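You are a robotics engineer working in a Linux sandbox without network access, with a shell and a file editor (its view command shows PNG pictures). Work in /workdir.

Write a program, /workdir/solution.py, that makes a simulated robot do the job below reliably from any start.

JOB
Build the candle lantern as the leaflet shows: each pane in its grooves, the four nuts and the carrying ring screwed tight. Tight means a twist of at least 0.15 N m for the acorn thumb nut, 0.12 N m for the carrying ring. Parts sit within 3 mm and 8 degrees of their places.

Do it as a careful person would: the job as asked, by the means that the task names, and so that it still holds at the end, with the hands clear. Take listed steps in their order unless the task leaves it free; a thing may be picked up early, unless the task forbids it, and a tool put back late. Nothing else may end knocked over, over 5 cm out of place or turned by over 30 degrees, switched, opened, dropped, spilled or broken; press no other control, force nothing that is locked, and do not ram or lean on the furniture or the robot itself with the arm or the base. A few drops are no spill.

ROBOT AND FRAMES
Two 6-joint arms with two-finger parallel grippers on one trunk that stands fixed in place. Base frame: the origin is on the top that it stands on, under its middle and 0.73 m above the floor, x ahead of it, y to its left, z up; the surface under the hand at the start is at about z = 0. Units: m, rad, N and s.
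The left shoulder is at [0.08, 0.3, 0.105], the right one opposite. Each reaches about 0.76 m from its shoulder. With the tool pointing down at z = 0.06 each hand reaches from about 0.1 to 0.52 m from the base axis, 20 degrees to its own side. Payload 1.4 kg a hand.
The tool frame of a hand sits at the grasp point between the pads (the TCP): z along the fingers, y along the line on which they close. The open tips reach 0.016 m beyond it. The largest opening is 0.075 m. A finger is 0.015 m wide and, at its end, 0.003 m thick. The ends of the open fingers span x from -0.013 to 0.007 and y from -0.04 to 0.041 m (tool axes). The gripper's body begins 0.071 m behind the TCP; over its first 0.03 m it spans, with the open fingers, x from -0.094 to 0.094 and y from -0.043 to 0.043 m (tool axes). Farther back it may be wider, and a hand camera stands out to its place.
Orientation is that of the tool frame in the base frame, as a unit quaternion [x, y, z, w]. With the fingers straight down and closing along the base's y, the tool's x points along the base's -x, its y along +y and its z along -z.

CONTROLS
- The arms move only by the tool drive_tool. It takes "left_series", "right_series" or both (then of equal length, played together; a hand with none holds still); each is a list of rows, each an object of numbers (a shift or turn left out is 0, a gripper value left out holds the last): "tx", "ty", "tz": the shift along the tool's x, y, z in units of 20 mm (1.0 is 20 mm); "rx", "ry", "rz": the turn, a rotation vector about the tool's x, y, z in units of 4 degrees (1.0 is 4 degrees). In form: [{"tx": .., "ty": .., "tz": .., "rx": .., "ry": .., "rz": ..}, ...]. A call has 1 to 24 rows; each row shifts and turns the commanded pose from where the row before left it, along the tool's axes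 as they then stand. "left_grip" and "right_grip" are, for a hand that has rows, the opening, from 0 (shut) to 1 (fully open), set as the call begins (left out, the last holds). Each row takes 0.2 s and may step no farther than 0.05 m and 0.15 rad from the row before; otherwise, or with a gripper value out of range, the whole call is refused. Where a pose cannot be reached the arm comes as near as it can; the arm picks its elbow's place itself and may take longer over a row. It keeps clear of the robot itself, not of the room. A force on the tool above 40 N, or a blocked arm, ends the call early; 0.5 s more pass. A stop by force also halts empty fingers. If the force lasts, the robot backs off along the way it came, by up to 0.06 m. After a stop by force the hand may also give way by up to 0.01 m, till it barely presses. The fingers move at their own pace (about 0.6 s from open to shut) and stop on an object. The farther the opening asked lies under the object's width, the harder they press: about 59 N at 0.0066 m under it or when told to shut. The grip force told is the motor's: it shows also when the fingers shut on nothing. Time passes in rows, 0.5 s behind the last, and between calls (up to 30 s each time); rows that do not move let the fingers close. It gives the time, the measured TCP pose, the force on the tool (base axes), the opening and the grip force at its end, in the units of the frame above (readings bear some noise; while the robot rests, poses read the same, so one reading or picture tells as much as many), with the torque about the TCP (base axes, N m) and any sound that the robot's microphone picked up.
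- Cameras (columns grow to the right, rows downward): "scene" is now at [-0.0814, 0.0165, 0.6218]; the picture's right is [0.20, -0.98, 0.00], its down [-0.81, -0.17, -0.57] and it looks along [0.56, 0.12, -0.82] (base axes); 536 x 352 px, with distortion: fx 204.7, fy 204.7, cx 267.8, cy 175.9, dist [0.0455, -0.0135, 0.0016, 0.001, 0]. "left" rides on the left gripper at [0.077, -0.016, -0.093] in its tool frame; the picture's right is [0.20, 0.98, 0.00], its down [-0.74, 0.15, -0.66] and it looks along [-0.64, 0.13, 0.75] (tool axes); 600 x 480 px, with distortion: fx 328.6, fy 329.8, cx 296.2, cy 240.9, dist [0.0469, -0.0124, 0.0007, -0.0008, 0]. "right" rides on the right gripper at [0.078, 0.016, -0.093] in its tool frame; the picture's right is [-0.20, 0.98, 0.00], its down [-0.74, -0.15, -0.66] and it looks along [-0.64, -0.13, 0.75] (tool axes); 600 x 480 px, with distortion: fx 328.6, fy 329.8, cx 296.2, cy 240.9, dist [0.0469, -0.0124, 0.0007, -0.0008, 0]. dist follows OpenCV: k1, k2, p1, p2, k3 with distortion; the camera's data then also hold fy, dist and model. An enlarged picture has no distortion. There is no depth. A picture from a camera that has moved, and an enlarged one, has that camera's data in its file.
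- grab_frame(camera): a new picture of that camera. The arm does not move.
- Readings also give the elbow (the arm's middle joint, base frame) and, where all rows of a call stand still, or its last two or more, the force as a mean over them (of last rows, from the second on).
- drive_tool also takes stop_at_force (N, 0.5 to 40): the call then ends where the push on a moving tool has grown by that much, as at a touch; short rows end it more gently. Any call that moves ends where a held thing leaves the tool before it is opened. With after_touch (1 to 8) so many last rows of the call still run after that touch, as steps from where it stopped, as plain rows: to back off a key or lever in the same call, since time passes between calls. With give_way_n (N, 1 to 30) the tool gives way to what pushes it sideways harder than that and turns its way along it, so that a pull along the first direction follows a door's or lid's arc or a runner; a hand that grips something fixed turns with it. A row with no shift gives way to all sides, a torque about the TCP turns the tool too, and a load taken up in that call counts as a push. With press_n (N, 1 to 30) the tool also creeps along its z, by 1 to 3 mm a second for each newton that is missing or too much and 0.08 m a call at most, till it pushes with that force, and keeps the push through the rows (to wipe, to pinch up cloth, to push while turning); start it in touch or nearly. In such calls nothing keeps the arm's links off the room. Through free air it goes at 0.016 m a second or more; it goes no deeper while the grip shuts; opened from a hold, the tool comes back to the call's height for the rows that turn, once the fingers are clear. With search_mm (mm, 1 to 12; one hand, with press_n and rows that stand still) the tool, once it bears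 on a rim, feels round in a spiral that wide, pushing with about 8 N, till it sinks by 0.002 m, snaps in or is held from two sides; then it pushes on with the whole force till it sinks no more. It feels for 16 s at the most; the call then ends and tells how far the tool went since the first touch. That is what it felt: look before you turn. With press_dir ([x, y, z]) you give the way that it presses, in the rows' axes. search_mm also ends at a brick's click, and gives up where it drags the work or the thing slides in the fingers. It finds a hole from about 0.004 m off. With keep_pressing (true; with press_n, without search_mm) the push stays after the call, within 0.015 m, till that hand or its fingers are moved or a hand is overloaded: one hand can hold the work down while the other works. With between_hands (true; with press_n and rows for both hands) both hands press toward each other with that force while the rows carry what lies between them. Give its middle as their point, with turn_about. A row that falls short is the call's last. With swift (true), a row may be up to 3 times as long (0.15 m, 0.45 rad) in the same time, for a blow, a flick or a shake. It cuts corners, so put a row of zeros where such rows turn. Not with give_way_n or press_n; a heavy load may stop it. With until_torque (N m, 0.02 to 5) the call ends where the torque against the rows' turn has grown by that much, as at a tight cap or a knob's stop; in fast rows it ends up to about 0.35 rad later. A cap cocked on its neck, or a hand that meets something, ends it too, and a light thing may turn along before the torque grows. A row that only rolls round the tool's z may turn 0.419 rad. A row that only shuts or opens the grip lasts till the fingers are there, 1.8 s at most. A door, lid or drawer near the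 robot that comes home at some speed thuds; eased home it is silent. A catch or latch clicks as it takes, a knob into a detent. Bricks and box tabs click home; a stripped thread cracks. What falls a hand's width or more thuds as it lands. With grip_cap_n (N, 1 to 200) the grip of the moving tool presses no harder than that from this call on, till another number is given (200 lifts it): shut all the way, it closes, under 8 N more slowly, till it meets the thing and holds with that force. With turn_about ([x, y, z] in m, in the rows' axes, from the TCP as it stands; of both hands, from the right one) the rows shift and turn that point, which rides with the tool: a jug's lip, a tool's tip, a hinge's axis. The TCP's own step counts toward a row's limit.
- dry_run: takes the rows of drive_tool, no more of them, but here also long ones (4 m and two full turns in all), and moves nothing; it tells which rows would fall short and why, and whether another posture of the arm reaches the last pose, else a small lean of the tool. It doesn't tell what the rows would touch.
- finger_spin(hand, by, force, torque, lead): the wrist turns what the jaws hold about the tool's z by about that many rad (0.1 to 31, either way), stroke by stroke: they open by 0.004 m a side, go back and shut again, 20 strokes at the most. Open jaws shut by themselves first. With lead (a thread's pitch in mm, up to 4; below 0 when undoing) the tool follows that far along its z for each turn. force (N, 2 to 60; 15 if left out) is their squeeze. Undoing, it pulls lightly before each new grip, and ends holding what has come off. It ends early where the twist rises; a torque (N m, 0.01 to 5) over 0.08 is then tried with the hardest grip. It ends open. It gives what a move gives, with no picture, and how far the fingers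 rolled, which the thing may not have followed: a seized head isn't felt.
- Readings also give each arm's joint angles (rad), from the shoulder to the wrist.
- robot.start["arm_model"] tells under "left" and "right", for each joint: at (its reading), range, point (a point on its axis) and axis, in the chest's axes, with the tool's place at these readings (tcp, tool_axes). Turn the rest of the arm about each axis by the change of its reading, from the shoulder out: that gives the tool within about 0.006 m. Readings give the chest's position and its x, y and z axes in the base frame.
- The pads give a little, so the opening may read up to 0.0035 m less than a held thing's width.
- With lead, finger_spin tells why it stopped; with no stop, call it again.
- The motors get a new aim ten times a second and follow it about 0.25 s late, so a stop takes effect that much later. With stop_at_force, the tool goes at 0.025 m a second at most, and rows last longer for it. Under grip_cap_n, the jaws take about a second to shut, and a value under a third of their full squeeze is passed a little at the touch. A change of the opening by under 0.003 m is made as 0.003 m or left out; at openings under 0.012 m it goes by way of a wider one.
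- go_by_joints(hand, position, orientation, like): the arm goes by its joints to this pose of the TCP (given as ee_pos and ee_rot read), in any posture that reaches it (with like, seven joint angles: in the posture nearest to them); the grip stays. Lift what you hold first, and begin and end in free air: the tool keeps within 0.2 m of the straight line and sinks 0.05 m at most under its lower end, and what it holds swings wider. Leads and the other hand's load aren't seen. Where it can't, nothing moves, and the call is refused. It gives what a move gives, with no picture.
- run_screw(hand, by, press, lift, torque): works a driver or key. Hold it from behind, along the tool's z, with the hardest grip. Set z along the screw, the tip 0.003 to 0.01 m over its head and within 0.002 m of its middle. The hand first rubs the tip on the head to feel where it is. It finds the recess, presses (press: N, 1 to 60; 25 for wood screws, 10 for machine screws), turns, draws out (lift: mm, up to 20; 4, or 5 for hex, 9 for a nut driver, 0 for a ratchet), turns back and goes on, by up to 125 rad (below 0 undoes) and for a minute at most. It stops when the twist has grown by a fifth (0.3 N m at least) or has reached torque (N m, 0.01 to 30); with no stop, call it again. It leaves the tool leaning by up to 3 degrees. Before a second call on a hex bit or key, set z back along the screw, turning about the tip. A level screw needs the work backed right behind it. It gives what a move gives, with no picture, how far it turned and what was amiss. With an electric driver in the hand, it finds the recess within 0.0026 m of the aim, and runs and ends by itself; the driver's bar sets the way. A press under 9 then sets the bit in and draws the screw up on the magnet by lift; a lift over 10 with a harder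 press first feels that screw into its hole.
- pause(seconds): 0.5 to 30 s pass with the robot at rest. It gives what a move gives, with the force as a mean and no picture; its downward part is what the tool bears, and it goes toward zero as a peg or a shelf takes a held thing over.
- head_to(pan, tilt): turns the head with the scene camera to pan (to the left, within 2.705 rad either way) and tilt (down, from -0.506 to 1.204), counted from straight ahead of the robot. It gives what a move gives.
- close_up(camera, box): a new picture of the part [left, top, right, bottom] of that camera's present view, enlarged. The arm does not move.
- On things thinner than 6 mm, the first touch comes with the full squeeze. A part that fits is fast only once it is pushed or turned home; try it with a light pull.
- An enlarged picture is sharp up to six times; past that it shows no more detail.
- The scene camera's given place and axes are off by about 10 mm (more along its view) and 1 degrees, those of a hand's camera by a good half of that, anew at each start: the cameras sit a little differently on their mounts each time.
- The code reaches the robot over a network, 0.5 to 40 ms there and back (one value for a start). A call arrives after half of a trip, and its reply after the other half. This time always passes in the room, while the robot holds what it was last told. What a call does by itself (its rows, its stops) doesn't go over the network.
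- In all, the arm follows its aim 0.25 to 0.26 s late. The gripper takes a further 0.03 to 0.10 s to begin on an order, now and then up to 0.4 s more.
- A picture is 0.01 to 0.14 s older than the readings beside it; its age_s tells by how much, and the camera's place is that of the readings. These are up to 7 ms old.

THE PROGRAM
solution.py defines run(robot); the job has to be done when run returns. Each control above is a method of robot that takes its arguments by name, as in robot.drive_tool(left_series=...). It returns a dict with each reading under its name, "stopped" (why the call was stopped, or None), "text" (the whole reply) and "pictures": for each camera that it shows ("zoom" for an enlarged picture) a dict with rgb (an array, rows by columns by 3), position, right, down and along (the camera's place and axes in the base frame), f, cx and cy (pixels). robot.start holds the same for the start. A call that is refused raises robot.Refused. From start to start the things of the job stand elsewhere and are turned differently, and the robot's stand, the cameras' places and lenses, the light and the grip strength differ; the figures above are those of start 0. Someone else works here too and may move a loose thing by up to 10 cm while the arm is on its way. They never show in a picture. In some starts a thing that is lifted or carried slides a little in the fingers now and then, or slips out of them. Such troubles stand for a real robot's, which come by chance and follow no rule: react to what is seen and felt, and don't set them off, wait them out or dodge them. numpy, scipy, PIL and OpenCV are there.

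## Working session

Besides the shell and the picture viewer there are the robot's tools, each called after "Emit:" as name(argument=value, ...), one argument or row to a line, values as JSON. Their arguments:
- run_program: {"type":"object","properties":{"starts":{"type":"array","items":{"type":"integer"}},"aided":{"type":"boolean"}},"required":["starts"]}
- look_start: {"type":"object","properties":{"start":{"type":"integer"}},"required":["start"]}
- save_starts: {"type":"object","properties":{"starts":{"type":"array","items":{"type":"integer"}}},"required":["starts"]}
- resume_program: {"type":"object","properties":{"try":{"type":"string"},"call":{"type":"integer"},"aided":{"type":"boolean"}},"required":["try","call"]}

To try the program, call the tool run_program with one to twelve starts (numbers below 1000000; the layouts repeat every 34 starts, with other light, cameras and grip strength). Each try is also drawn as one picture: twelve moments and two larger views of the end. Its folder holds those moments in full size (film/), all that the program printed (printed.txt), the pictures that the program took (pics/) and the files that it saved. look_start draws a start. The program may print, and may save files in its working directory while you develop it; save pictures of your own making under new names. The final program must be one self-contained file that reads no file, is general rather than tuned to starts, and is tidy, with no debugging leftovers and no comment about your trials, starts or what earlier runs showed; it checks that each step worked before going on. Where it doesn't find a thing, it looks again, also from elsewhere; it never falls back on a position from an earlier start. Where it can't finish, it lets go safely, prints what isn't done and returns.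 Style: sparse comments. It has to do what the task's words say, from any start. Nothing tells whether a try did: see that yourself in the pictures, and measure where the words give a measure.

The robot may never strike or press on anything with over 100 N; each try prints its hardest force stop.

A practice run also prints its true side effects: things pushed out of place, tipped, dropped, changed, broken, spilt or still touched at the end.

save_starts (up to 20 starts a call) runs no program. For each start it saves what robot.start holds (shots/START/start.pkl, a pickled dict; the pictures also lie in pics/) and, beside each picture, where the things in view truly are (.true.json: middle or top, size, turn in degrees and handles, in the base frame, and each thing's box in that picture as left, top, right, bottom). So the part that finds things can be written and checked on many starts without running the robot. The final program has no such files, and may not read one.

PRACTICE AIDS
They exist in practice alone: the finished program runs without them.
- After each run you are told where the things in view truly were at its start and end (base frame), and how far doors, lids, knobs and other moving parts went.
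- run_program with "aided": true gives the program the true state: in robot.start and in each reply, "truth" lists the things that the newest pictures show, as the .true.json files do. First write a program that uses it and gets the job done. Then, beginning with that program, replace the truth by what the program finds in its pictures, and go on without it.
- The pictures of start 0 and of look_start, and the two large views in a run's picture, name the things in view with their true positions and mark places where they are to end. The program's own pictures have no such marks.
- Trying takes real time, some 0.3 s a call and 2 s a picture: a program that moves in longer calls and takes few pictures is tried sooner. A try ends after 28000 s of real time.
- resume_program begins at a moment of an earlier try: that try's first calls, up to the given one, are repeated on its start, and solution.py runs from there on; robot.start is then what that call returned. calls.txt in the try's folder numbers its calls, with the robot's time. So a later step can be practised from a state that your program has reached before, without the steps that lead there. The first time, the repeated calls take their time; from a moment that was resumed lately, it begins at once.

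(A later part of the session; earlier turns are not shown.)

```bash
cd /workdir && cat src/30_vision.py src/35_kin.py
```

```text
# ------------------------------------------------------------------ vision

# Which way brightness and warmth change when leaving a material for the background.
CONTRAST = np.zeros((10, 3))
CONTRAST[DARK] = 1, 0, 0
CONTRAST[[BRASS, COPPER, AMBER]] = 0, -1, 0
CONTRAST[[STEEL, SILVER]] = 0, 1, 0


class View:
    """A picture and the frame of the camera that took it."""

    def __init__(self, picture, frame):
        self.frame, self.rgb = frame, picture["rgb"]
        self.size = np.array(self.rgb.shape[1::-1])
        self.f = np.array([picture["f"], picture.get("fy", picture["f"])])
        self.centre = np.array([picture["cx"], picture["cy"]])
        self.dist = np.array(picture.get("dist", np.zeros(5)), float)
        self.told = shift(*picture["position"])
        axes = np.column_stack([picture[k] for k in ("right", "down", "along")])
        self.told[:3, :3] = Rotation.from_matrix(axes).as_matrix()
        r, g, b = np.moveaxis(cv2.GaussianBlur(self.rgb.astype(np.float32) ** 2, (0, 0), 0.7), 2, 0)
        self.tones = np.dstack([(r + g + b) / 3, r - b, (r + b) / 2 - g])

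    def pixel(self, local):
        p = local[..., :2] / np.maximum(local[..., 2:], 1e-3)
        k1, k2, p1, p2, _ = self.dist
        x, y = p[..., 0], p[..., 1]
        r2 = np.minimum(x * x + y * y, 3)
        scale = 1 + k1 * r2 + k2 * r2 * r2
        return np.stack([x * scale + 2 * p1 * x * y + p2 * (r2 + 2 * x * x),
                         y * scale + 2 * p2 * x * y + p1 * (r2 + 2 * y * y)], -1) * self.f + self.centre

    def project(self, points):
        return self.pixel(apply(inv(self.frame.pose), points))

    def inside(self, uv, border=3):
        return np.all((uv > border) & (uv < self.size - 1 - border), -1)

    def on_level(self, uv, z):
        """Where the rays through these pixels meet the height z."""
        matrix = np.array([[self.f[0], 0, self.centre[0]], [0, self.f[1], self.centre[1]], [0, 0, 1]])
        p = cv2.undistortPoints(np.asarray(uv, float).reshape(-1, 1, 2), matrix, self.dist)[:, 0]
        T = self.frame.pose
        ray = np.c_[p, np.ones(len(p))] @ T[:3, :3].T
        return T[:3, 3] + ray * ((z - T[2, 3]) / np.minimum(ray[:, 2], -1e-3))[:, None]

    def sample(self, uv, image=None):
        image = self.tones if image is None else image
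        rows = uv.reshape(-1, uv.shape[-2], 2).astype(np.float32)
        parts = [cv2.remap(image, rows[k:k + 30000], None, cv2.INTER_LINEAR, borderMode=cv2.BORDER_REPLICATE)
                 for k in range(0, len(rows), 30000)]
        return np.concatenate(parts).reshape(uv.shape[:-1] + image.shape[2:])


class Solids:
    """The convex solids of some frames, for casting rays."""

    def __init__(self, frames, wider=(), clear=AMBER):
        planes, stuff = [np.zeros((0, MAX_PLANES, 4))], [np.zeros(0, int)]
        for f in frames:
            planes.append(f.shape.planes @ inv(f.pose) - [0, 0, 0, 0.0015 * (f in wider)])
            stuff.append(f.shape.stuff)
        self.planes, self.stuff = np.concatenate(planes).astype(np.float32), np.concatenate(stuff)
        self.planes, self.stuff = self.planes[self.stuff != clear], self.stuff[self.stuff != clear]

    def cast(self, eye, points):
        """Distance to the first solid on each ray through the points, and its material."""
        if not len(self.planes) or not len(points):
            return np.full(len(points), np.inf), np.zeros(len(points), int)
        planes = self.planes.transpose(1, 0, 2)
        height = (planes[..., :3] @ eye.astype(np.float32) + planes[..., 3])[..., None]
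        slope = planes[..., :3] @ unit(points - eye).T.astype(np.float32)
        slope[slope == 0] = 1e-9
        t = -height / slope
        enter, leave = np.where(slope < 0, t, -1).max(0), np.where(slope > 0, t, 9).min(0)
        enter = np.where((enter < leave) & (enter > 0.02), enter, np.inf)
        first = enter.min(0)
        return first, np.where(np.isfinite(first), self.stuff[enter.argmin(0)], NOTHING)


def visible_outline(body, eye, solids, margin=0.0012):
    """The body's outline rows that nothing hides, with the contrast that each should show."""
    T = body.pose
    rows = body.shape.outline(apply(inv(T), eye))
    points = apply(T, rows[:, :3])
    across = unit(np.cross(rows[:, 3:6] @ T[:3, :3].T, points - eye))
    across *= np.sign(np.sum(across * (rows[:, 6:9] @ T[:3, :3].T), 1))[:, None]
    depth, stuff = norm(points - eye), rows[:, 9].astype(int)
    inner, front = solids.cast(eye, points - 0.3 * margin * across)
    outer, behind = solids.cast(eye, points + margin * across)
    free = ((inner > depth - 0.001) | ((front == stuff) & (inner > depth - 0.012))) & (outer > depth - 0.001)
    contrast = np.where((behind == DARK)[:, None], [-1, 0, 0], CONTRAST[stuff])
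    contrast[(behind > DARK) & (stuff != DARK)] = 0
    keep = free & (behind != stuff)
    return rows[keep], contrast[keep]


class Trace:
    """The outline of one body in one view, and where the picture shows it."""

    def __init__(self, view, body, solids):
        self.view, self.body = view, body
        self.rows, self.contrast = visible_outline(body, view.frame.pose[:3, 3], solids)
        self.project()
        keep = view.inside(self.uv, 4) & (self.depth > 0.03)
        self.rows, self.contrast = self.rows[keep], self.contrast[keep]
        self.project()

    def project(self):
        view, T = self.view, self.body.pose
        self.points = apply(T, self.rows[:, :3])
        camera = view.frame.pose
        local = apply(inv(camera), self.points)
        R = camera[:3, :3].T @ T[:3, :3]
        self.uv, self.depth = view.pixel(local), local[:, 2]
        self.along = unit(view.pixel(local + 1e-4 * self.rows[:, 3:6] @ R.T) - self.uv)
        self.across = self.along[:, ::-1] * [-1, 1]
        outward = view.pixel(local + 1e-4 * self.rows[:, 6:9] @ R.T) - self.uv
        self.across *= np.where(np.sum(self.across * outward, 1) < 0, -1, 1)[:, None]
        n = self.across * view.f / np.maximum(local[:, 2:], 1e-3)
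        self.slope = np.c_[n, -np.sum(n * local[:, :2], 1) / np.maximum(self.depth, 1e-3)] @ camera[:3, :3].T
        self.sigma = np.hypot(0.4, 0.12 * MM * norm(self.slope))

    def jacobian(self, frames):
        """Pixels across the outline for each twist of each frame."""
        blocks = []
        for f in frames:
            T = f.pose
            a = self.slope @ T[:3, :3] * (self.body.under(f) - self.view.frame.under(f))
            blocks.append(np.c_[a, np.cross(apply(inv(T), self.points), a)])
        return np.hstack(blocks)

    def strength(self, offsets, one_edge=False):
        """Edge strength from 0 to 1 at these evenly spaced offsets across the outline."""
        step = offsets[..., 1:2] - offsets[..., :1]
        reach = np.maximum(0.9, step)[..., None] * self.across[:, None]
        uv = self.uv[:, None] + offsets[..., None] * self.across[:, None]
        side = (1 + self.sigma)[:, None, None] * self.along[:, None]
        outer, inner = (sum(self.view.sample(uv + k * side + r) for k in (-1, 0, 1)) / 3 for r in (reach, -reach))
        change, mean = outer - inner, (outer + inner) / 2
        if one_edge:
            mean = mean.mean(1, keepdims=True)
        level = mean[..., :1] + 900
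        change[..., 1:] = 70 / level * (change[..., 1:] - change[..., :1] * mean[..., 1:] / level)
        change[..., :1] *= 8 / level ** 0.75
        size = norm(change) * np.where(np.sum(change * self.contrast[:, None], 2) < 0, 0.2, 1)
        return size ** 2 / (size ** 2 + 14 ** 2), size

    def match(self, middle, width):
        """Finds the nearest strong edge within width sigmas of the middle."""
        t = np.linspace(-1, 1, 2 * int(2.5 * width) + 3)
        offsets = np.reshape(middle, (-1, 1)) + (width + 1) * self.sigma[:, None] * t
        sure, size = self.strength(offsets, one_edge=True)
        peak = (size[:, 1:-1] >= size[:, :-2]) & (size[:, 1:-1] > size[:, 2:])
        k = np.argmax(peak * size[:, 1:-1] * np.exp(-1.2 * t[1:-1] ** 2), 1)
        i = np.arange(len(k))
        a, b, c = (size[i, k + j] for j in range(3))
        fine = np.clip(0.5 * (a - c) / np.minimum(a - 2 * b + c, -1e-6), -0.5, 0.5)
        offset = offsets[i, k + 1] + fine * (offsets[:, 1] - offsets[:, 0])
        self.found = self.uv + offset[:, None] * self.across
        self.sure = sure[i, k + 1] * peak[i, k]

    def miss(self):
        return np.sum((self.found - self.uv) * self.across, 1) / self.sigma

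    def weight(self, width):
        share = min(1, 30 / max(1, self.sure.sum()))
        return share * self.sure / (1 + (self.miss() / width) ** 2) ** 2

    def agreement(self):
        return (self.sure > 0.3) & (abs(self.miss()) < 2.5)


def rough_offsets(traces, frames, sigmas):
    """Searches the uncertain poses for the one whose outline lies best on the picture's edges."""
    J = np.vstack([t.jacobian(frames) for t in traces]) * sigmas
    U, S, _ = np.linalg.svd(J, full_matrices=False)
    modes = (U * S)[:, :6]
    reach = min(3 * np.percentile(norm(modes), 80) + 3, 150)
    offsets = np.linspace(-reach, reach, int(min(2 * reach, 100)) + 1)
    step = offsets[1] - offsets[0]
    table = np.vstack([t.strength(np.tile(offsets, (len(t.uv), 1)))[0] for t in traces]).astype(np.float32)
    table -= 0.7 * cv2.blur(table, (15, 1))
    rng = np.random.default_rng(0)
    use = rng.permutation(len(table))[:160]
    best, scale = np.zeros((1, modes.shape[1])), 1.1
    for count, keep in ((900, 10), (60, 6), (70, 4), (70, 2), (90, 1)):
        x = (best[:, None] + scale * rng.normal(size=(len(best), count, modes.shape[1]))).reshape(-1, modes.shape[1])
        x = np.r_[best, x]
        blur = max(0.6, 0.2 * scale * np.median(norm(modes)) / step)
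        smooth = np.pad(cv2.GaussianBlur(table[use], (0, 1), blur), ((0, 0), (1, 1)))
        index = np.clip(np.rint((x @ modes[use].T + reach) / step) + 1, 0, len(offsets) + 1).astype(int)
        score = smooth[np.arange(len(use)), index].mean(1)
        score -= 0.012 * abs(score.max()) * np.sum(x * x, 1)
        best, scale = x[np.argsort(-score)[:keep]], scale * 0.42
    return np.split(modes @ best[0], np.cumsum([len(t.uv) for t in traces])[:-1])


class Fit:
    """Moves the free frames so that the bodies' outlines match the views.

    groups: lists of bodies that are searched for together; free: {frame: standard deviations}.
    """

    def __init__(self, views, groups, free, others=(), search=True):
        self.frames = list(free)
        self.sigmas = np.concatenate([free[f] for f in self.frames])
        self.before = [f.T for f in self.frames]
        bodies = [b for g in groups for b in g]
        blockers = [f for f in others if f not in bodies]
        self.x = np.zeros(len(self.sigmas))
        self.covariance = np.diag(self.sigmas ** 2)
        for round_, width in enumerate((4, 4, 3, 2.5, 2.5)):
            if round_ in (0, 2):
                solids = Solids(bodies + blockers, blockers)
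                self.traces = [t for t in (Trace(v, b, solids) for v in views for b in bodies) if len(t.uv) > 3]
            middles = {}
            if search and round_ == 0:
                for view, group in itertools.product(views, groups):
                    some = [t for t in self.traces if t.view is view and t.body in group]
                    if sum(len(t.uv) for t in some) > 12:
                        middles.update(zip(some, rough_offsets(some, self.frames, self.sigmas)))
            for t in self.traces:
                t.match(middles.get(t, 0), width)
            for tolerance in (30, 8, 3) if middles else (width, 2):
                self.solve(tolerance)

    def solve(self, tolerance):
        A, b = np.eye(len(self.x)), -self.x
        for t in self.traces:
            J = t.jacobian(self.frames) * self.sigmas / t.sigma[:, None]
            weighted = J.T * t.weight(tolerance)
            A, b = A + weighted @ J, b + weighted @ t.miss()
        self.x = self.x + np.linalg.solve(A, b)
        self.covariance = np.linalg.inv(A) * np.outer(self.sigmas, self.sigmas)
        for f, T, twist in zip(self.frames, self.before, (self.x * self.sigmas).reshape(-1, 6)):
            f.T = T @ from_twist(twist)
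        for t in self.traces:
            t.project()

    def undo(self, *frames):
        for f, T in zip(self.frames, self.before):
            if f in frames or not frames:
                f.T = T

    def quality(self, *bodies, view=None):
        """The share of the expected outline that the pictures show."""
        hits = [t.agreement() for t in self.traces if t.body in bodies and view in (None, t.view)]
        return sum(h.sum() for h in hits) / (sum(map(len, hits)) + 4)

    def information(self, view, *bodies):
        """What the view tells about the pose of its camera relative to the bodies."""
        A = np.zeros((6, 6))
        for t in self.traces:
            if t.view is view and t.body in bodies:
                J = t.jacobian([view.frame]) / t.sigma[:, None]
                A += J.T * t.weight(2) @ J
        return A
# -------------------------------------------------------------- kinematics

JOINT_AXES = Z, Y, Y, Y, X, Z
LINKS = shift(0.02), shift(z=0.2641), shift(-0.06, 0, 0.245), shift(z=0.0741), np.eye(4), shift(0.044, 0, 0.1662)
SHOULDER = {side: shift(0.06, 0.3 * side, 0.105) for side in (1, -1)}
LIMITS = {side: np.array([sorted((-3.019 * side, 2.583 * side)), (-1.536, 2.059), (0.035, 3.054), (-1.536, 1.536),
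                          (-1.536, 1.536), (-2.059, 2.059)]).T for side in (1, -1)}


def chain(side, q):
    """The frames of the six joints and of the tool."""
    T, frames = SHOULDER[side], []
    for k, (axis, link) in enumerate(zip(JOINT_AXES, LINKS)):
        frames.append(T @ turn(axis, q[..., k]))
        T = frames[-1] @ link
    return frames + [T]


def joints_for(side, T):
    """Joint angles for tool poses; a pose beyond reach gets a stretched elbow."""
    wrist = (T @ inv(LINKS[5]))[..., :3, 3] - SHOULDER[side][:3, 3]
    q1 = np.arctan2(wrist[..., 1], wrist[..., 0])
    M = turn(Z, -q1) @ T
    pitch = (np.arctan2(M[..., 0, 2], M[..., 2, 2]) + 1) % (2 * PI) - 1
    out = np.hypot(wrist[..., 0], wrist[..., 1]) - 0.02 - 0.0741 * np.sin(pitch)
    up = wrist[..., 2] - 0.0741 * np.cos(pitch)
    a, b = 0.2641, np.hypot(0.06, 0.245)
    bend = np.arccos(np.clip((out ** 2 + up ** 2 - a * a - b * b) / (2 * a * b), -1, 1))
    q2 = np.arctan2(out, up) - np.arctan2(b * np.sin(bend), a + b * np.cos(bend))
    q3 = bend + np.arctan2(0.06, 0.245)
    return np.stack([q1, q2, q3, pitch - q2 - q3, -np.arcsin(np.clip(M[..., 1, 2], -1, 1)),
                     np.arctan2(M[..., 1, 0], M[..., 1, 1])], -1)


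def slack(side, q):
    """How far the joints are from their limits and the arm from being stretched or leaning far back."""
    low, high = LIMITS[side]
    return np.minimum(np.minimum(q - low, high - q).min(-1), np.minimum(q[..., 2] - 0.6, q[..., 1] + 0.85))
```

```bash
cd /workdir && cat src/40_arm.py dev/log.py
```

```text
# -------------------------------------------------------------------- arms

OPEN = 0.075
ROW_KEYS, ROW_UNITS = ("tx", "ty", "tz", "rx", "ry", "rz"), spread(20, 20, 20, 4, 4, 4)
# Standard deviations of joint offsets, joint give under weight, the shoulder's place and the camera's mount.
ARM_ERRORS = np.r_[DEG * np.array([0.7, 0.7, 0.7, 2.5, 2.5, 2.5]),
                   0, 0.002, 0.003, 0.012, 0.02, 0, spread(5, 5, 3, 0.6, 0.6, 0.6), spread(3.5, 3.5, 7, 0.5, 0.5, 0.5)]
HEAD_ERRORS = spread(6, 6, 12, 0.8, 0.8, 0.8)
MASSES = (1, 0.9, (0, 0, 0.13)), (2, 0.9, (-0.05, 0, 0.13)), (3, 0.75, (0, 0, 0.07)), (5, 0.7, (0, 0, 0.07))


class Lost(Trouble):
    """A thing is not where it was thought to be."""


class Camera:
    def __init__(self, robot, name, frame):
        self.robot, self.name, self.frame = robot, name, frame
        self.whole = View(robot.start["pictures"][name], frame)
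        self.told = self.whole.told

    def sees(self, points, border=3):
        local = apply(inv(self.frame.pose), points)
        return (local[..., 2] > 0.03) & self.whole.inside(self.whole.pixel(local), border)

    def take(self, box=None):
        if box is None:
            picture = self.robot.grab_frame(camera=self.name)["pictures"][self.name]
        else:
            picture = self.robot.close_up(camera=self.name, box=[int(b) for b in box])["pictures"]["zoom"]
        view = View(picture, self.frame)
        self.told = view.told
        return view

    def look(self, points=None):
        """A picture, enlarged as far as these points allow."""
        seen = () if points is None else points[self.sees(points, -20)]
        if len(seen) < 2:
            return self.take()
        uv, size = self.whole.project(seen), self.whole.size
        share = max(((np.ptp(uv, axis=0) * 1.1 + 16) / size).max(), 1 / 6)
        if share > 0.8:
            return self.take()
        corner = np.clip((uv.min(0) + uv.max(0) - share * size) / 2, 0, size * (1 - share))
        return self.take(np.r_[corner, corner + share * size])


class Arm:
    """One arm. Poses are true ones as far as known; joint angles are those of the motors."""

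    def __init__(self, robot, name, side):
        self.robot, self.name, self.side = robot, name, side
        self.errors = np.zeros(len(ARM_ERRORS))
        self.hand = Frame(name + " hand", shape=HANDS[side])
        self.fingers = [Frame("finger", parent=self.hand, shape=FINGERS[s]) for s in (1, -1)]
        self.links = [Frame("link", shape=shape) for shape in ARM_LINKS.values()]
        self.pedestal = Frame("pedestal", SHOULDER[side], shape=PEDESTAL)
        self.bodies = [self.hand, *self.fingers, *self.links]
        self.grasp = Frame("grasp", parent=self.hand)
        self.camera = Camera(robot, name, Frame(name + " camera", parent=self.hand))
        self.load, self.held_gap = None, 0
        self.fix = np.eye(4)
        self.read(robot.start)
        self.mount = inv(chain(side, self.q)[-1]) @ self.camera.told
        self.camera.frame.T = self.mount
        self.aim, self.lag = self.q, np.zeros(6)

    def bend(self, q, errors):
        frames, torque = chain(self.side, q), np.zeros(np.shape(q))
        for link, mass, centre in MASSES:
            point = frames[link][..., :3, :3] @ centre + frames[link][..., :3, 3]
            for k in range(1, link + 1):
                lever, axis = point - frames[k][..., :3, 3], frames[k][..., :3, JOINT_AXES[k]]
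                torque[..., k] += 9.8 * mass * (lever[..., 0] * axis[..., 1] - lever[..., 1] * axis[..., 0])
        return errors[..., :6] + errors[..., 6:12] * torque

    def seat(self, errors):
        return SHOULDER[self.side] @ from_twist(errors[..., 12:18]) @ inv(SHOULDER[self.side])

    def frames(self, q, errors=None):
        errors = self.errors if errors is None else errors
        seat = self.seat(errors)
        return [seat @ T for T in chain(self.side, q + self.bend(q, errors))]

    def joints(self, poses):
        true = joints_for(self.side, inv(self.seat(self.errors)) @ poses)
        return true - self.bend(true - self.errors[:6], self.errors)

    def update(self, q):
        self.q = q
        frames = self.frames(q)
        self.hand.T = self.fix @ frames[-1]
        for link, k in zip(self.links, ARM_LINKS):
            link.T = frames[k]

    def read(self, reply):
        pose = shift(*reply[self.name + "_ee_pos"])
        pose[:3, :3] = Rotation.from_quat(reply[self.name + "_ee_rot"]).as_matrix()
        self.update(joints_for(self.side, pose))
        self.gap = reply[self.name + "_finger_gap"]
        self.squeeze = reply[self.name + "_finger_force"]
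        self.force = np.array(reply[self.name + "_ft_force"])
        self.torque = np.array(reply[self.name + "_ft_torque"])
        for finger, side in zip(self.fingers, (1, -1)):
            finger.T = shift(y=side * self.gap / 2)

    def look(self, points=None):
        view = self.camera.look(points)
        self.update(joints_for(self.side, view.told @ inv(self.mount)))
        return view

    def trust(self):
        """Keeps what a fit found for the hand's pose, until the arm travels on."""
        self.fix = self.hand.T @ inv(self.frames(self.q)[-1])

    def send(self, path, gap=None, **options):
        """Plays one row for each set of joint angles; tells whether the call was stopped."""
        for first in range(0, len(path), 24):
            part = path[first:first + 24]
            poses = chain(self.side, np.r_[[self.aim], part])[-1]
            steps = to_twist(inv(poses[:-1]) @ poses[1:]) / ROW_UNITS
            options[self.name + "_series"] = [dict(zip(ROW_KEYS, row.tolist())) for row in steps]
            if gap is not None:
                options[self.name + "_grip"] = float(np.clip(gap / OPEN, 0, 1))
            reply = self.robot.drive_tool(**options)
            self.read(reply)
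            stopped = reply["stopped"] or ("out of reach" in reply["text"] and "out of reach")
            self.aim = self.q if stopped else part[-1]
            if self.load and (self.gap < self.held_gap - 0.0025 or self.squeeze < 0.5):
                raise Lost(f"the {self.load.name} slipped out of the fingers")
            if stopped:
                return stopped
        return None

    def play(self, path, pace=1.0, **options):
        """Follows a dense joint path with a soft start and end."""
        path = np.r_[[self.aim], path]
        poses = chain(self.side, path)[-1]
        steps = to_twist(inv(poses[:-1]) @ poses[1:])
        length = np.max([norm(steps[:, :3]) / 0.045, norm(steps[:, 3:]) / 0.135, abs(np.diff(path, axis=0)).max(1) / 0.2], 0)
        length = np.r_[0, np.cumsum(length / pace + 1e-9)]
        count = int(length[-1] + min(1.5, 2 * length[-1])) + 1
        share = np.minimum(1, (np.minimum(np.arange(count), np.arange(count)[::-1]) + 1) / 2.6)
        while share.max() / share.sum() * length[-1] > 1:
            share = np.insert(share, len(share) // 2, 1)
        at = np.cumsum(share) / share.sum() * length[-1]
        return self.send(np.column_stack([np.interp(at, length, column) for column in path.T]), **options)

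    def follow(self, poses, pace=0.3, **options):
        return self.play(self.joints(inv(self.fix) @ poses) + self.lag, pace, **options)

    @property
    def commanded(self):
        return self.fix @ self.frames(self.aim - self.lag)[-1]

    def glide(self, goal, pace=0.3, **options):
        """Moves the tool straight to the goal."""
        return self.follow(between(self.commanded, goal, np.linspace(0, 1, 21)[1:]), pace, **options)

    def settle(self, goal, within=0.0006, tries=4):
        """Makes up for friction and sag in free air."""
        q = self.joints(inv(self.fix) @ goal)
        if norm((goal - self.commanded)[:3, 3]) > 0.004:
            self.glide(goal)
        for _ in range(tries):
            miss = to_twist(inv(goal) @ self.hand.pose)
            if norm(miss[:3]) + 0.08 * norm(miss[3:]) < within:
                break
            self.lag = np.clip(self.aim - self.q, -0.06, 0.06)
            self.play([q + self.lag], 0.3)

    def grip(self, gap, force=200, rows=2):
        self.send(np.tile(self.aim, (rows, 1)), gap, grip_cap_n=force)

    def clearance(self, q, points, gap=None, load=None, headroom=0):
        """How far the arm keeps from the points, the table and itself.

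        load is a shape and its pose in the hand; headroom is granted under the fingers.
        """
        frames = self.frames(q)
        hand, gap = frames[-1], self.gap if gap is None else gap
        ends = [(hand, self.hand.shape, 0.002)]
        ends += [(shift(z=headroom) @ hand @ shift(y=side * gap / 2), FINGERS[side], 0) for side in (1, -1)]
        if load is not None:
            ends.append((hand @ load[1], load[0], 0))
        with_pedestal = np.r_[points, apply(self.pedestal.pose, PEDESTAL.cloud)]
        room = [shape.nearest(frames[k], points) - 0.008 for k, shape in ARM_LINKS.items()]
        room = [np.min(room, 0) * FAR / (FAR - 0.008)]
        for T, shape, margin in ends:
            corners = apply(T, shape.corners)
            room += [shape.nearest(T, with_pedestal) - margin, corners[..., 2].min(1) - margin,
                     ARM_LINKS[1].distance(apply(inv(frames[1]), corners)).min(1)]
        room += [apply(frames[k], ARM_LINKS[k].corners)[..., 2].min(1) - 0.02 for k in (2, 3)]
        return np.min(room, 0)


class Calibration:
    """Finds the errors of the arms and of the scene camera from sightings of the base."""

    def __init__(self, arms, head, base):
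        self.arms, self.head, self.base = arms, head, base
        self.sightings, self.mounts = [], []
        self.places = []
        self.head_error = np.zeros(6)
        self.base_moved()

    def base_moved(self):
        self.places.append(np.r_[self.base.T[:2, 3], yaw_of(self.base.T)])

    @staticmethod
    def weight(information, floor):
        return np.linalg.cholesky(np.linalg.inv(np.linalg.inv(information + np.eye(6)) + np.diag(floor ** 2))).T

    def add_mount(self, arm, information):
        self.mounts.append((arm, arm.camera.frame.T, self.weight(information, spread(0.2, 0.2, 0.5, 0.1, 0.1, 0.1))))

    def add(self, arm, information):
        """Notes where a camera (the scene's without an arm) was fitted to be, relative to the base."""
        camera = arm.camera if arm else self.head
        self.sightings.append((arm, arm.q if arm else None, len(self.places) - 1, inv(self.base.pose) @ camera.frame.pose,
                               self.weight(information, spread(0.4, 0.4, 0.5, 0.08, 0.08, 0.08))))

    def split(self, x):
        n = len(ARM_ERRORS)
        return {arm: x[..., k * n:k * n + n] for k, arm in enumerate(self.arms)}, x[..., 2 * n:2 * n + 6], x[..., 2 * n + 6:]

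    def misses(self, x):
        errors, head, places = self.split(x)
        bases = flat(places[:, 0::3], places[:, 1::3], places[:, 2::3])
        out = []
        for owner in (*self.arms, None):
            some = [s for s in self.sightings if s[0] is owner]
            if not some:
                continue
            _, q, place, seen, weight = map(np.array, zip(*some))
            if owner:
                e = errors[owner]
                camera = owner.frames(q, e[:, None])[-1] @ (owner.mount @ from_twist(e[:, 18:]))[:, None]
            else:
                camera = (self.head.told @ from_twist(head))[:, None]
            out.append((weight @ to_twist(inv(bases[:, place] @ seen) @ camera)[..., None])[..., 0])
        for arm, seen, weight in self.mounts:
            out.append((to_twist(inv(seen) @ arm.mount @ from_twist(errors[arm][:, 18:])) @ weight.T)[:, None])
        return np.concatenate(out, 1)

    def solve(self):
        sigma = np.r_[ARM_ERRORS, ARM_ERRORS, HEAD_ERRORS, np.tile([0.05, 0.05, 0.3], len(self.places))]
        x = np.concatenate([arm.errors for arm in self.arms] + [self.head_error] + self.places)
        mean = np.r_[np.zeros(len(x) - 3 * len(self.places)), np.ravel(self.places)]
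        for tolerance in (100, 20, 5, 4):
            misses = self.misses(x + np.r_[np.zeros((1, len(x))), np.diag(sigma * 1e-3)])
            trust = 1 / np.sqrt(1 + np.sum(misses[0] ** 2, 1, keepdims=True) / tolerance ** 2)
            J = ((misses[1:] - misses[0]) * trust * 1e3).reshape(len(x), -1)
            gradient = J @ (misses[0] * trust).ravel() + (x - mean) / np.maximum(sigma, 1e-9)
            x = x - sigma * np.linalg.solve(J @ J.T + np.eye(len(x)), gradient)
        errors, self.head_error, places = self.split(x)
        self.places = list(places.reshape(-1, 3))
        self.base.T = flat(*self.places[-1])
        self.head.frame.T = self.head.told @ from_twist(self.head_error)
        for arm in self.arms:
            arm.errors, arm.fix = errors[arm], np.eye(4)
            arm.camera.frame.T = arm.mount @ from_twist(arm.errors[18:])
            arm.update(arm.q)
        return norm(misses[0])
import pickle, time, sys
np.set_printoptions(precision=2, suppress=True, linewidth=220)
np.set_printoptions(legacy='1.25')
QUIET = ["guess", "sight", "mount", "parked", "pano"]; T0 = time.time(); NLOG = [0]; ROBOT = [None]
def mmdeg(x): return np.r_[x[:3] * 1000, x[3:] / DEG]
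def overlay(fit, view):
    im = (255 * (view.rgb / 255) ** 0.7).astype(np.uint8)
    for t in fit.traces:
        if t.view is view:
            for p, a in zip(t.uv, t.agreement()): cv2.circle(im, tuple(np.round(p * 4).astype(int)), 3, (0, 255, 0) if a else (255, 0, 0), -1, cv2.LINE_AA, 2)
    return im
def log(*a, fit=None, views=None, keep=True):
    NLOG[0] += 1
    if a[0] not in QUIET or (fit is not None and keep): print(f"[{NLOG[0]} c{ROBOT[0].n if ROBOT[0] else 0} {time.time() - T0:.0f}s cpu{time.process_time():.0f}]", *[round(float(x), 3) if isinstance(x, (float, np.floating)) else x for x in a], flush=True)
    if fit is not None and keep:
        views = views or list(dict.fromkeys(t.view for t in fit.traces))
        if views:
            ims = [overlay(fit, v) for v in views]; h = max(i.shape[0] for i in ims)
            cv2.imwrite(f"L{NLOG[0]:04d}_{a[0].replace(' ', '_')}.jpg", np.hstack([np.pad(i, ((0, h - i.shape[0]), (0, 0), (0, 0))) for i in ims])[..., ::-1])
class Spy:
    def __init__(s, robot): s.r = robot; s.n = 0; s.start = robot.start; s.Refused = robot.Refused; s.truth = robot.start.get("truth") or []; s.last = robot.start; ROBOT[0] = s
    def __getattr__(s, k):
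        if k.startswith("__"): raise AttributeError(k)
        def call(**kw):
            r = getattr(s.r, k)(**kw); s.n += 1; s.last = r
            if r.get("truth") and r.get("pictures"): s.truth = r["truth"]
            if r.get("stopped") or "reach" in r["text"] or "sound" in r["text"].lower(): print("   !!", s.n, k, r.get("stopped"), [l for l in r["text"].split("\n") if "reach" in l or "sound" in l.lower()], flush=True)
            return r
        return call
KINDS = dict(base="base", socket="socket", candle="wax", post="post", pane="pane", roof="roof", nut="nut", ring="ring")
def kind_of(t): return [k for k, w in KINDS.items() if w in t["name"].split()][0]
def truth_pose(t):
    k = kind_of(t); x, y, z = t["centre"]; yaw = t.get("yaw", 0) * DEG
    if k == "post": return flat(x, y, yaw + PI / 2, z) @ turn(Y, PI / 2) @ shift(z=-POST_LENGTH / 2)
    return flat(x, y, yaw, 0.006 if k == "pane" else 0)
class _P(pickle.Pickler):
    def persistent_id(s, o):
        if isinstance(o, Spy): return ("robot",)
        if isinstance(o, type) and globals().get(o.__name__) is o and o.__module__ == Frame.__module__: return ("cls", o.__name__)
        if isinstance(o, Shape):
            for n, v in globals().items():
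                if v is o: return ("g", n)
                if isinstance(v, dict) and n.isupper():
                    for k, w in v.items():
                        if w is o: return ("d", n, k)
class _U(pickle.Unpickler):
    def persistent_load(s, p): return ROBOT[0] if p[0] == "robot" else globals()[p[1]] if p[0] != "d" else globals()[p[1]][p[2]]
def checkpoint(b, name):
    for c in [b.head] + [a.camera for a in b.arms]: c.whole.tones = None
    with open(f"ck_{ROBOT[0].n}.pkl", "wb") as f: _P(f).dump(b)
    print("CHECKPOINT", name, "call", ROBOT[0].n, flush=True)
def restore(run, call):
    ROBOT[0].n = call
    with open(f"/workdir/runs/{run}/ck_{call}.pkl", "rb") as f: return _U(f).load()
def guarded(f):
    def run(robot):
        import traceback
        try: f(Spy(robot))
        except Exception: print(traceback.format_exc()[-900:])
    return run
```

```bash
cd /workdir && cat src/50_detect.py src/60_bench.py
```

```text
# ----------------------------------------------------------- finding things

WORKSPACE = np.array(list(itertools.product((-0.1, 0.66), (-0.66, 0.66), (0, 0.1))))
LYING = shift(-POST_LENGTH / 2, 0, POST_HALF) @ turn(Y, PI / 2)
IN_SLOT = spread(0.7, 0.4, 0.1, 2.5, 0.2, 0.3)
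COUNTS = {"roof": 1, "pane": 4, "post": 4, "socket": 1, "candle": 1, "ring": 1, "nut": 4}
# How each part can stand on the table, and the turns that change its look.
RESTS = {"base": (np.eye(4), degrees(0, 85, 5)), "roof": (np.eye(4), degrees(0, 85, 5)),
         "post": (LYING, degrees(-90, 85, 5)),
         "socket": (np.eye(4), [0]), "candle": (np.eye(4), [0]), "nut": (np.eye(4), [0]),
         "ring": (np.eye(4), degrees(0, 165, 15)), "rack": (np.eye(4), degrees(0, 355, 5)),
         "pane": (np.eye(4), degrees(0, 175, 5))}


def table_grid(step):
    return np.column_stack(grid(*(np.arange(WORKSPACE[0, k], WORKSPACE[-1, k], step) for k in (X, Y)), [0.0]))


def quadratic(u, v):
    return np.stack([1 + 0 * u, u, v, u * u, u * v, v * v], -1)


def ramp(value, low, high):
    return np.clip((value - low) / (high - low), 0, 1)


def freedom(part, mm, deg):
    """Standard deviations of the pose of a part that rests on the table."""
    up = abs(part.pose[2, :3]) > 0.7
    sigma = np.r_[np.where(up, 0.1, mm) * MM, np.where(up, deg, 0.1) * DEG]
    if part.name == "pane":
        sigma[3] = 2.5 * DEG
    return sigma


class Finder:
    """Looks for parts in one view by their colour and outline."""

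    def __init__(self, view, known):
        self.view, self.known = view, list(known)
        logs = np.log(cv2.GaussianBlur(view.rgb.astype(np.float32), (0, 0), 0.8) + 10)
        floor = self.in_sight(table_grid(0.01))
        if len(floor) < 20:
            raise Trouble("the table is out of sight")
        uv = view.project(floor)
        seen, terms = view.sample(uv[None], logs)[0], quadratic(*(uv / view.size - 0.5).T)
        off = seen - np.median(seen, 0)
        for tolerance in (0.2, 0.12, 0.1):
            weighted = terms.T / (1 + np.sum(off ** 2, 1) / tolerance ** 2) ** 2
            surface = np.linalg.solve(weighted @ terms + np.diag([0, 1, 1, 3, 3, 3]), weighted @ seen)
            off = seen - terms @ surface
        table = quadratic(*np.meshgrid(*[np.linspace(-0.5, 0.5, 40)] * 2)) @ surface
        r, g, b = np.moveaxis(logs - cv2.resize(table.astype(np.float32), view.size), 2, 0)
        light, red, yellow = (r + g + b) / 3, r - g, g - b
        self.maps = {DARK: ramp(-light, 0, 0.35) * ramp(-yellow, 0.02, 0.11),
                     COPPER: ramp(red, 0.12, 0.26) * ramp(red - yellow, -0.08, 0.04),
                     BRASS: ramp(yellow, 0.08, 0.24) * ramp(yellow - red, -0.05, 0.07),
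                     WAX: ramp(light - 2 * red, 0.1, 0.3) * ramp(-red, -0.02, 0.03)}
        self.maps[AMBER] = self.maps[BRASS]

    @property
    def eye(self):
        return self.view.frame.pose[:3, 3]

    def in_sight(self, points, image=None):
        local = apply(inv(self.view.frame.pose), points)
        uv = self.view.pixel(local)
        keep = (local[:, 2] > 0.04) & self.view.inside(uv)
        if image is not None:
            keep[keep] = image[tuple(np.rint(uv[keep]).astype(int).T[::-1])] > 0.35
        points, solids = points[keep], Solids(self.known, self.known, None)
        first = [solids.cast(self.eye, part)[0] for part in np.array_split(points, len(points) // 1500 + 1)]
        return points[np.concatenate(first) > norm(points - self.eye)]

    def guesses(self, shape, rests, count):
        """The poses at which the picture best shows the shape's material inside its outline and none outside."""
        stuff, anchor = shape.stuff[0], shape.core
        image, size = self.maps[stuff], norm(np.ptp(shape.corners, axis=0))
        step = np.clip(size / 40, 0.0015, 0.004)
        seeds = self.in_sight(table_grid(step) + [0, 0, apply(rests[0], anchor)[2]], cv2.blur(image, (5, 5)))
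        cells = np.unique(np.floor(seeds / 0.06), axis=0, return_inverse=True)[1].ravel()
        found = []
        for cell in np.unique(cells):
            points = seeds[cells == cell]
            if len(points) < 6:
                continue
            middle, uv = points.mean(0), np.rint(self.view.project(points)).astype(np.int32)
            for rest in rests:
                body = Frame("guess", shift(*middle - apply(rest, anchor)) @ rest, shape=shape)
                bands = self.bands(body, max(step, 0.0018)) - self.view.project(middle)
                index = np.clip(uv[:, None, None] + np.rint(bands).astype(np.int32), 0, self.view.size - 1)
                score = image[index[..., 1], index[..., 0]].mean(2) @ [1, -1]
                found.append((score.max(), shift(*points[score.argmax()] - middle) @ body.T))
        best = []
        for score, T in sorted(found, key=lambda item: -item[0]):
            if score > 0.3 and len(best) < count and all(norm(apply(T, anchor) - apply(B, anchor)) > 0.018 for _, B in best):
                best.append((score, T))
        return best

    def bands(self, body, width):
        rows = visible_outline(body, self.eye, Solids([body], clear=None))[0]
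        rows = rows[rows[:, 9] == body.shape.stuff[0]]
        if body.shape.stuff[0] == WAX:  # in the shade it looks like the table
            height = apply(body.T, rows[:, :3])[:, 2]
            rows = rows[height > 0.45 * height.max()]
        rows = rows[np.linspace(0, len(rows) - 1, 50).astype(int)]
        points, R = apply(body.T, rows[:, :3]), body.T[:3, :3]
        across = unit(np.cross(rows[:, 3:6] @ R.T, points - self.eye))
        across *= width * np.sign(np.sum(across * (rows[:, 6:9] @ R.T), 1))[:, None]
        return self.view.project(np.array([points - across, points + across]))

    def confirm(self, parts, free):
        fit = Fit([self.view], [parts], free, self.known)
        return fit.quality(*parts)

    def find(self, name, count):
        """Up to count parts of this kind, besides the known things."""
        rest, yaws = RESTS[name]
        rated = []
        for score, T in self.guesses(SHAPES[name], turn(Z, yaws) @ rest, count + 3):
            part = Frame(name, T, shape=SHAPES[name])
            quality = self.confirm([part], {part: freedom(part, 3, 4)})
            log("guess", name, score, quality, part.T[:2, 3])
            if quality > 0.5 and score + quality > 1.15:
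                rated.append((score + quality, part))
        parts = []
        for _, part in sorted(rated, key=lambda item: -item[0]):
            inner = apply(part.T, part.shape.core)
            if len(parts) < count and all(f.shape.distance(apply(inv(f.pose), inner)) > 0.003 for f in self.known):
                parts.append(part)
                self.known.append(part)
        return parts

    def find_rack(self, slots):
        """The rack, by the panes that stand in these slots, and those panes."""
        loaded = Shape()
        for T in slots:
            loaded.solid(apply(T, SHAPES["pane"].corners), AMBER, cloud=False)
        loaded.solid(SHAPES["rack"].corners, WOOD, False, False)
        best, found = 1.0, []
        for score, T in self.guesses(loaded, turn(Z, RESTS["rack"][1]), 3):
            rack = Frame("rack", T, shape=SHAPES["rack"])
            panes = [Frame("pane", slot, rack, SHAPES["pane"]) for slot in slots]
            free = {rack: freedom(rack, 4, 3), **{pane: IN_SLOT for pane in panes}}
            quality = self.confirm([rack] + panes, free)
            log("guess", "rack", score, quality, rack.T[:2, 3])
            if score + quality > best:
                best, found = score + quality, [rack] + panes
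        self.known += found
        return found

    def find_leaflet(self):
        """A wall that rises from the near edge of the big white sheet."""
        white = cv2.morphologyEx(np.uint8(self.maps[WAX] > 0.5), cv2.MORPH_CLOSE, np.ones((7, 7)))
        points = table_grid(0.004)
        points = self.in_sight(points[points[:, 0] > 0.4], cv2.morphologyEx(white, cv2.MORPH_OPEN, np.ones((9, 9))))
        edge = np.array([points[points[:, 1] == y][0] for y in np.unique(points[:, 1])])
        if len(edge) < 25:
            return []
        a, b = edge[:-20], edge[20:]
        normals = unit(np.cross(b - a, [0, 0, 1]))
        on_line = abs(np.einsum("kij,kj->ki", edge - a[:, None], normals)) < 0.005
        k = on_line.sum(1).argmax()
        ends = edge[on_line[k]][[0, -1]]
        half = norm(ends[1] - ends[0]) / 2 + 0.015
        corners = [(x + 0.15 * z, y, z) for x in (0, 0.1) for y in (-half, half) for z in (0, 0.3)]
        pose = flat(*ends.mean(0)[:2], np.arctan2(normals[k, 1], normals[k, 0]))
        self.known.append(Frame("leaflet", pose, shape=Shape().solid(corners, PAPER, outline=False)))
        return self.known[-1:]
# ------------------------------------------------------------ moving about

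PARKED = np.array([2.2, 0.3, 1.2, 0.9, 0, 0])
NUDGES = np.array([(0.02, 0, 0.02), (-0.01, 0.017, 0.02), (-0.01, -0.017, 0.02)])
LEVERS = np.array([0.5, 0.5, 0.45, 0.28, 0.2, 0.12])


def above(T, height):
    return shift(z=height) @ T


def sampled(corners, step=0.012):
    """Joint angles along a path with these corners, and how far along it each lies."""
    length = np.r_[0, np.cumsum(norm(np.diff(corners, axis=0) * LEVERS) + 1e-9)]
    at = np.union1d(np.arange(0, length[-1], step), length)
    return np.column_stack([np.interp(at, length, column) for column in np.transpose(corners)]), at


class Bench:
    """The robot and what it knows of the things around it."""

    def __init__(self, robot):
        self.robot = robot
        self.left, self.right = self.arms = Arm(robot, "left", 1), Arm(robot, "right", -1)
        self.head = Camera(robot, "scene", Frame("scene camera"))
        self.mast = Frame("mast", shape=MAST)
        self.base, self.things = None, []
        self.calibration = None
        self.rng = np.random.default_rng(1)

    def other(self, arm):
        return self.right if arm is self.left else self.left

    def bodies(self):
        return self.things + [self.mast] + [b for arm in self.arms for b in arm.bodies + [arm.pedestal]]

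    def obstacles(self, arm, ignore=(), with_other=True):
        other = self.other(arm)
        frames = [f for f in self.things if f not in ignore and f is not arm.load] + [self.mast, other.pedestal]
        return np.vstack([apply(f.pose, f.shape.cloud) for f in frames + (other.bodies if with_other else [])])

    def route(self, arm, goal, gap):
        points = self.obstacles(arm)
        load = arm.load and (arm.load.shape, inv(arm.hand.pose) @ arm.load.pose)
        first, last = np.minimum(arm.clearance(np.array([arm.q, goal]), points, gap, load), FAR)
        count = 400
        share = np.sort(self.rng.uniform(-0.2, 1.2, (count, 2, 1)).clip(0, 1), 1)
        size = self.rng.uniform(0.1, 1, (count, 1, 1))
        detour = size * ([0, -0.5, -0.5, 0.3, 0, 0] + 0.35 * self.rng.normal(size=(count, 1, 6)))
        vias = arm.q + share * (goal - arm.q) + detour * self.rng.uniform(0.6, 1.4, (count, 2, 6))
        vias = vias[(slack(arm.side, vias) > 0.03).all(1)]
        paths = [np.array([arm.q, goal])] + sorted((np.r_[[arm.q], v, [goal]] for v in vias), key=lambda p: sampled(p, 9)[1][-1])
        for corners in paths:
            path, at = sampled(corners)
            needed = np.min([0.7 * first + 0.12 * at, 0.7 * last + 0.12 * (at[-1] - at), 0.019 + 0 * at], 0) - 0.001
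            if all((arm.clearance(path[k], points, gap, load) > needed[k]).all() for k in (slice(0, None, 6), slice(None))):
                return path
        return None

    def travel(self, arm, goal, gap=None):
        """Goes to these joint angles on a path that keeps clear of everything."""
        if norm((goal - arm.q) * LEVERS) < 0.002 and gap is None:
            return
        arm.fix = np.eye(4)
        arm.update(arm.q)
        width = max(arm.gap, gap or 0)
        path = self.route(arm, goal, width)
        if path is None and not self.is_parked(self.other(arm)) and not self.other(arm).load:
            self.park(self.other(arm))
            path = self.route(arm, goal, width)
        if path is None:
            raise Trouble(f"the {arm.name} arm finds no free way")
        arm.lag = np.zeros(6)
        stopped = arm.play(path[1:], 0.7 if arm.load else 1.0, gap=gap)
        if stopped:
            raise Trouble(f"the {arm.name} arm was stopped on its way: {stopped}")

    @staticmethod
    def parking(arm):
        return PARKED * [arm.side, 1, 1, 1, 1, 1]

    def is_parked(self, arm):
        return abs(arm.q - self.parking(arm)).max() < 0.1

    def park(self, arm):
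        if not self.is_parked(arm):
            self.travel(arm, self.parking(arm))

    def clear_the_view(self):
        """Leaves the start pose upward, before anything is known of the table."""
        for arm in self.arms:
            t = np.linspace(0, 1, 21)[1:]
            place = flat(*arm.hand.pose[:2, 3], arm.q[0], arm.hand.pose[2, 3])
            tilt = turn(Y, -30 * DEG * np.clip(1.15 * t - 0.15, 0, 1))
            rising = arm.joints(above(place, (0.24 - place[2, 3]) * t) @ tilt @ inv(place) @ arm.hand.pose)
            arm.play(np.r_[rising, sampled([rising[-1], self.parking(arm)])[0]])
            self.park(arm)
        self.robot.head_to(pan=0.0, tilt=1.05)
        self.head.frame.T = self.head.take().told

    def panorama(self, focal=600):
        """The table as the scene camera sees it, joined from enlarged pictures."""
        whole = self.head.take()
        uv = np.clip(whole.project(WORKSPACE), 0, whole.size)
        low, high, tile = uv.min(0), uv.max(0), whole.size * whole.f[0] / focal * 1.1
        counts = np.ceil((high - low - 6) / (tile - 6)).astype(int)
        first = np.floor((low - whole.centre) / whole.f * focal)
        size = np.ceil((high - low) / whole.f * focal).astype(int)
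        rgb = np.zeros((size[1], size[0], 3), np.uint8)
        for corner in np.column_stack(grid(*map(np.linspace, low, high - tile, counts))):
            view = self.head.take(np.r_[corner, corner + tile])
            scale = focal / view.f[0]
            matrix = np.c_[scale * np.eye(2), -scale * view.centre - first]
            (u0, v0), (u1, v1) = corner.astype(int), (corner + tile).astype(int)
            gain = np.median(whole.rgb[v0:v1, u0:u1], (0, 1)) / np.median(view.rgb, (0, 1))
            evened = np.clip(view.rgb * gain, 0, 255).astype(np.uint8)
            covered = cv2.warpAffine(np.full(evened.shape[:2], 255, np.uint8), matrix, size) == 255
            rgb[covered] = cv2.warpAffine(evened, matrix, size)[covered]
        axes = dict(zip(("right", "down", "along", "position"), view.told[:3].T))
        return View(dict(rgb=rgb, f=focal, cx=-first[0], cy=-first[1], **axes), self.head.frame)

    def vantages(self, arm, point, distances, count=2500):
        """Joint angles at which the hand camera sees the point past the fingertips."""
        offset = point - SHOULDER[arm.side][:3, 3]
        heading = np.arctan2(offset[1], offset[0]) + self.rng.uniform(-1.5, 1.5, count)
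        poses = tool(heading, self.rng.uniform(-0.2, 1.7, count)) @ turn(Z, self.rng.uniform(-0.9, 0.9, count))
        camera = poses @ arm.camera.frame.T
        ray = camera[:, :3, :3] @ unit(np.array([0, -0.33, 1]))
        poses[:, :3, 3] = point - ray * self.rng.uniform(*distances, (count, 1)) - camera[:, :3, 3]
        q = arm.joints(poses)
        return q[slack(arm.side, q) > 0.08]

    def find_mount(self, arm, view):
        fit = Fit([view], [arm.fingers], {arm.camera.frame: ARM_ERRORS[18:] * 1.3})
        if fit.quality(*arm.fingers) < 0.6:
            fit.undo()
            return False
        self.calibration.add_mount(arm, fit.information(view, *arm.fingers))
        return True

    def sight_base(self, arm, doubt):
        """Fits a picture of the base and adds it to the calibration."""
        points = apply(self.base.pose, self.base.shape.corners)
        view = arm.look(points) if arm else self.head.look(points)
        if arm:
            free = {arm.hand: doubt * spread(3, 3, 3, 0.8, 0.8, 0.8)}
        else:
            free = {self.head.frame: HEAD_ERRORS}
        fit = Fit([view], [[self.base]], free, self.bodies())
        good = fit.quality(self.base) > 0.55
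        log("sight", arm and arm.name, fit.quality(self.base), fit.x, fit=fit, keep=not good)
        if good:
            self.calibration.add(arm, fit.information(view, self.base))
        fit.undo()
        self.misses = self.calibration.solve()
        return good

    def calibrate(self, arm, wanted=8):
        q = self.vantages(arm, apply(self.base.pose, [0, 0, 0.05]), (0.24, 0.36))
        hands = arm.frames(q)[-1]
        eyes = (hands @ arm.camera.frame.T)[:, :3, 3]
        q = q[(eyes[:, 2] > 0.12) & (hands[:, 2, 3] > 0.08) & (hands[:, 0, 3] < 0.5) & (q[:, 1] > -0.6)]
        q = q[arm.clearance(q, np.vstack([self.obstacles(arm) + d for d in NUDGES])) > 0.022]
        chosen, seen = [q[np.argmin(norm(q - np.median(q, 0)))]], 0
        while len(chosen) < wanted + 3:
            chosen.append(q[np.argmax(cdist(q * [1.5, 1.3, 1, 1, 1.2, 0.7], np.multiply(chosen, [1.5, 1.3, 1, 1, 1.2, 0.7])).min(1))])
        spare, chosen = chosen[wanted:], chosen[:wanted]
        while seen < wanted and chosen:
            k = np.argmin(norm((np.array(chosen) - arm.q) * LEVERS)) if seen else 0
            self.travel(arm, chosen.pop(k))
            if self.sight_base(arm, (4, 2.5, 2, 1.5)[min(seen, 3)]):
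                seen += 1
            elif spare:
                chosen.append(spare.pop())
        if seen < 5:
            raise Trouble(f"the {arm.name} camera does not see the base")

    def loose(self, name):
        return [f for f in self.things if f.name == name and (f.parent is None or f.parent.name == "rack")]

    def seated(self, name):
        return [f for f in self.things if f.name == name and f.parent is self.base]

    def survey(self):
        """Finds the base and everything that is neither built in nor held."""
        for arm in self.arms:
            self.park(arm)
        slots = [SLOTS[np.argmin([norm((slot - f.T)[:3, 3]) for slot in SLOTS])] for f in self.loose("pane") if f.parent]
        racks = self.loose("rack")
        self.things = [f for f in self.things if f.parent is not None and f.parent.name != "rack"]
        lantern = [f for f in self.things if f.parent is self.base]
        finder = Finder(self.panorama(), [f for f in self.bodies() if f not in lantern])
        self.things += finder.find_leaflet() + [self.find_base(finder, lantern)]
        self.things += (finder.find_rack(slots if racks else SLOTS) if slots or not racks else []) or racks
        for name, count in COUNTS.items():
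            missing = count - sum(f.name == name for f in self.things)
            if missing > 0:
                self.things += finder.find(name, missing)
        log("survey", {name: len(self.loose(name)) for name in COUNTS})

    def find_base(self, finder, lantern):
        view = finder.view
        if self.base is None:
            found = finder.find("base", 1)
            if not found:
                raise Trouble("the lantern base is nowhere to be seen")
            self.base = found[0]
            Fit([view], [found], {self.head.frame: HEAD_ERRORS, self.base: freedom(self.base, 3, 2)})
            return self.base
        base, before = self.base, self.base.T
        for k in range(2):
            places = [before] if k == 0 else [T @ turn(Z, a) for _, T in finder.guesses(base.shape, turn(Z, RESTS["base"][1]), 2)
                                              for a in degrees(0, 270, 90)]
            rated = []
            for base.T in places:
                quality = finder.confirm([base] + lantern, {base: freedom(base, 3, 2)})
                rated.append((quality - 0.03 * abs(wrap(yaw_of(base.T) - yaw_of(before))), base.T))
            quality, base.T = max(rated, key=lambda item: item[0], default=(0, before))
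            if quality > 0.6:
                finder.known += [base] + lantern
                return base
        base.T = before
        raise Trouble("the lantern is nowhere to be seen")
```

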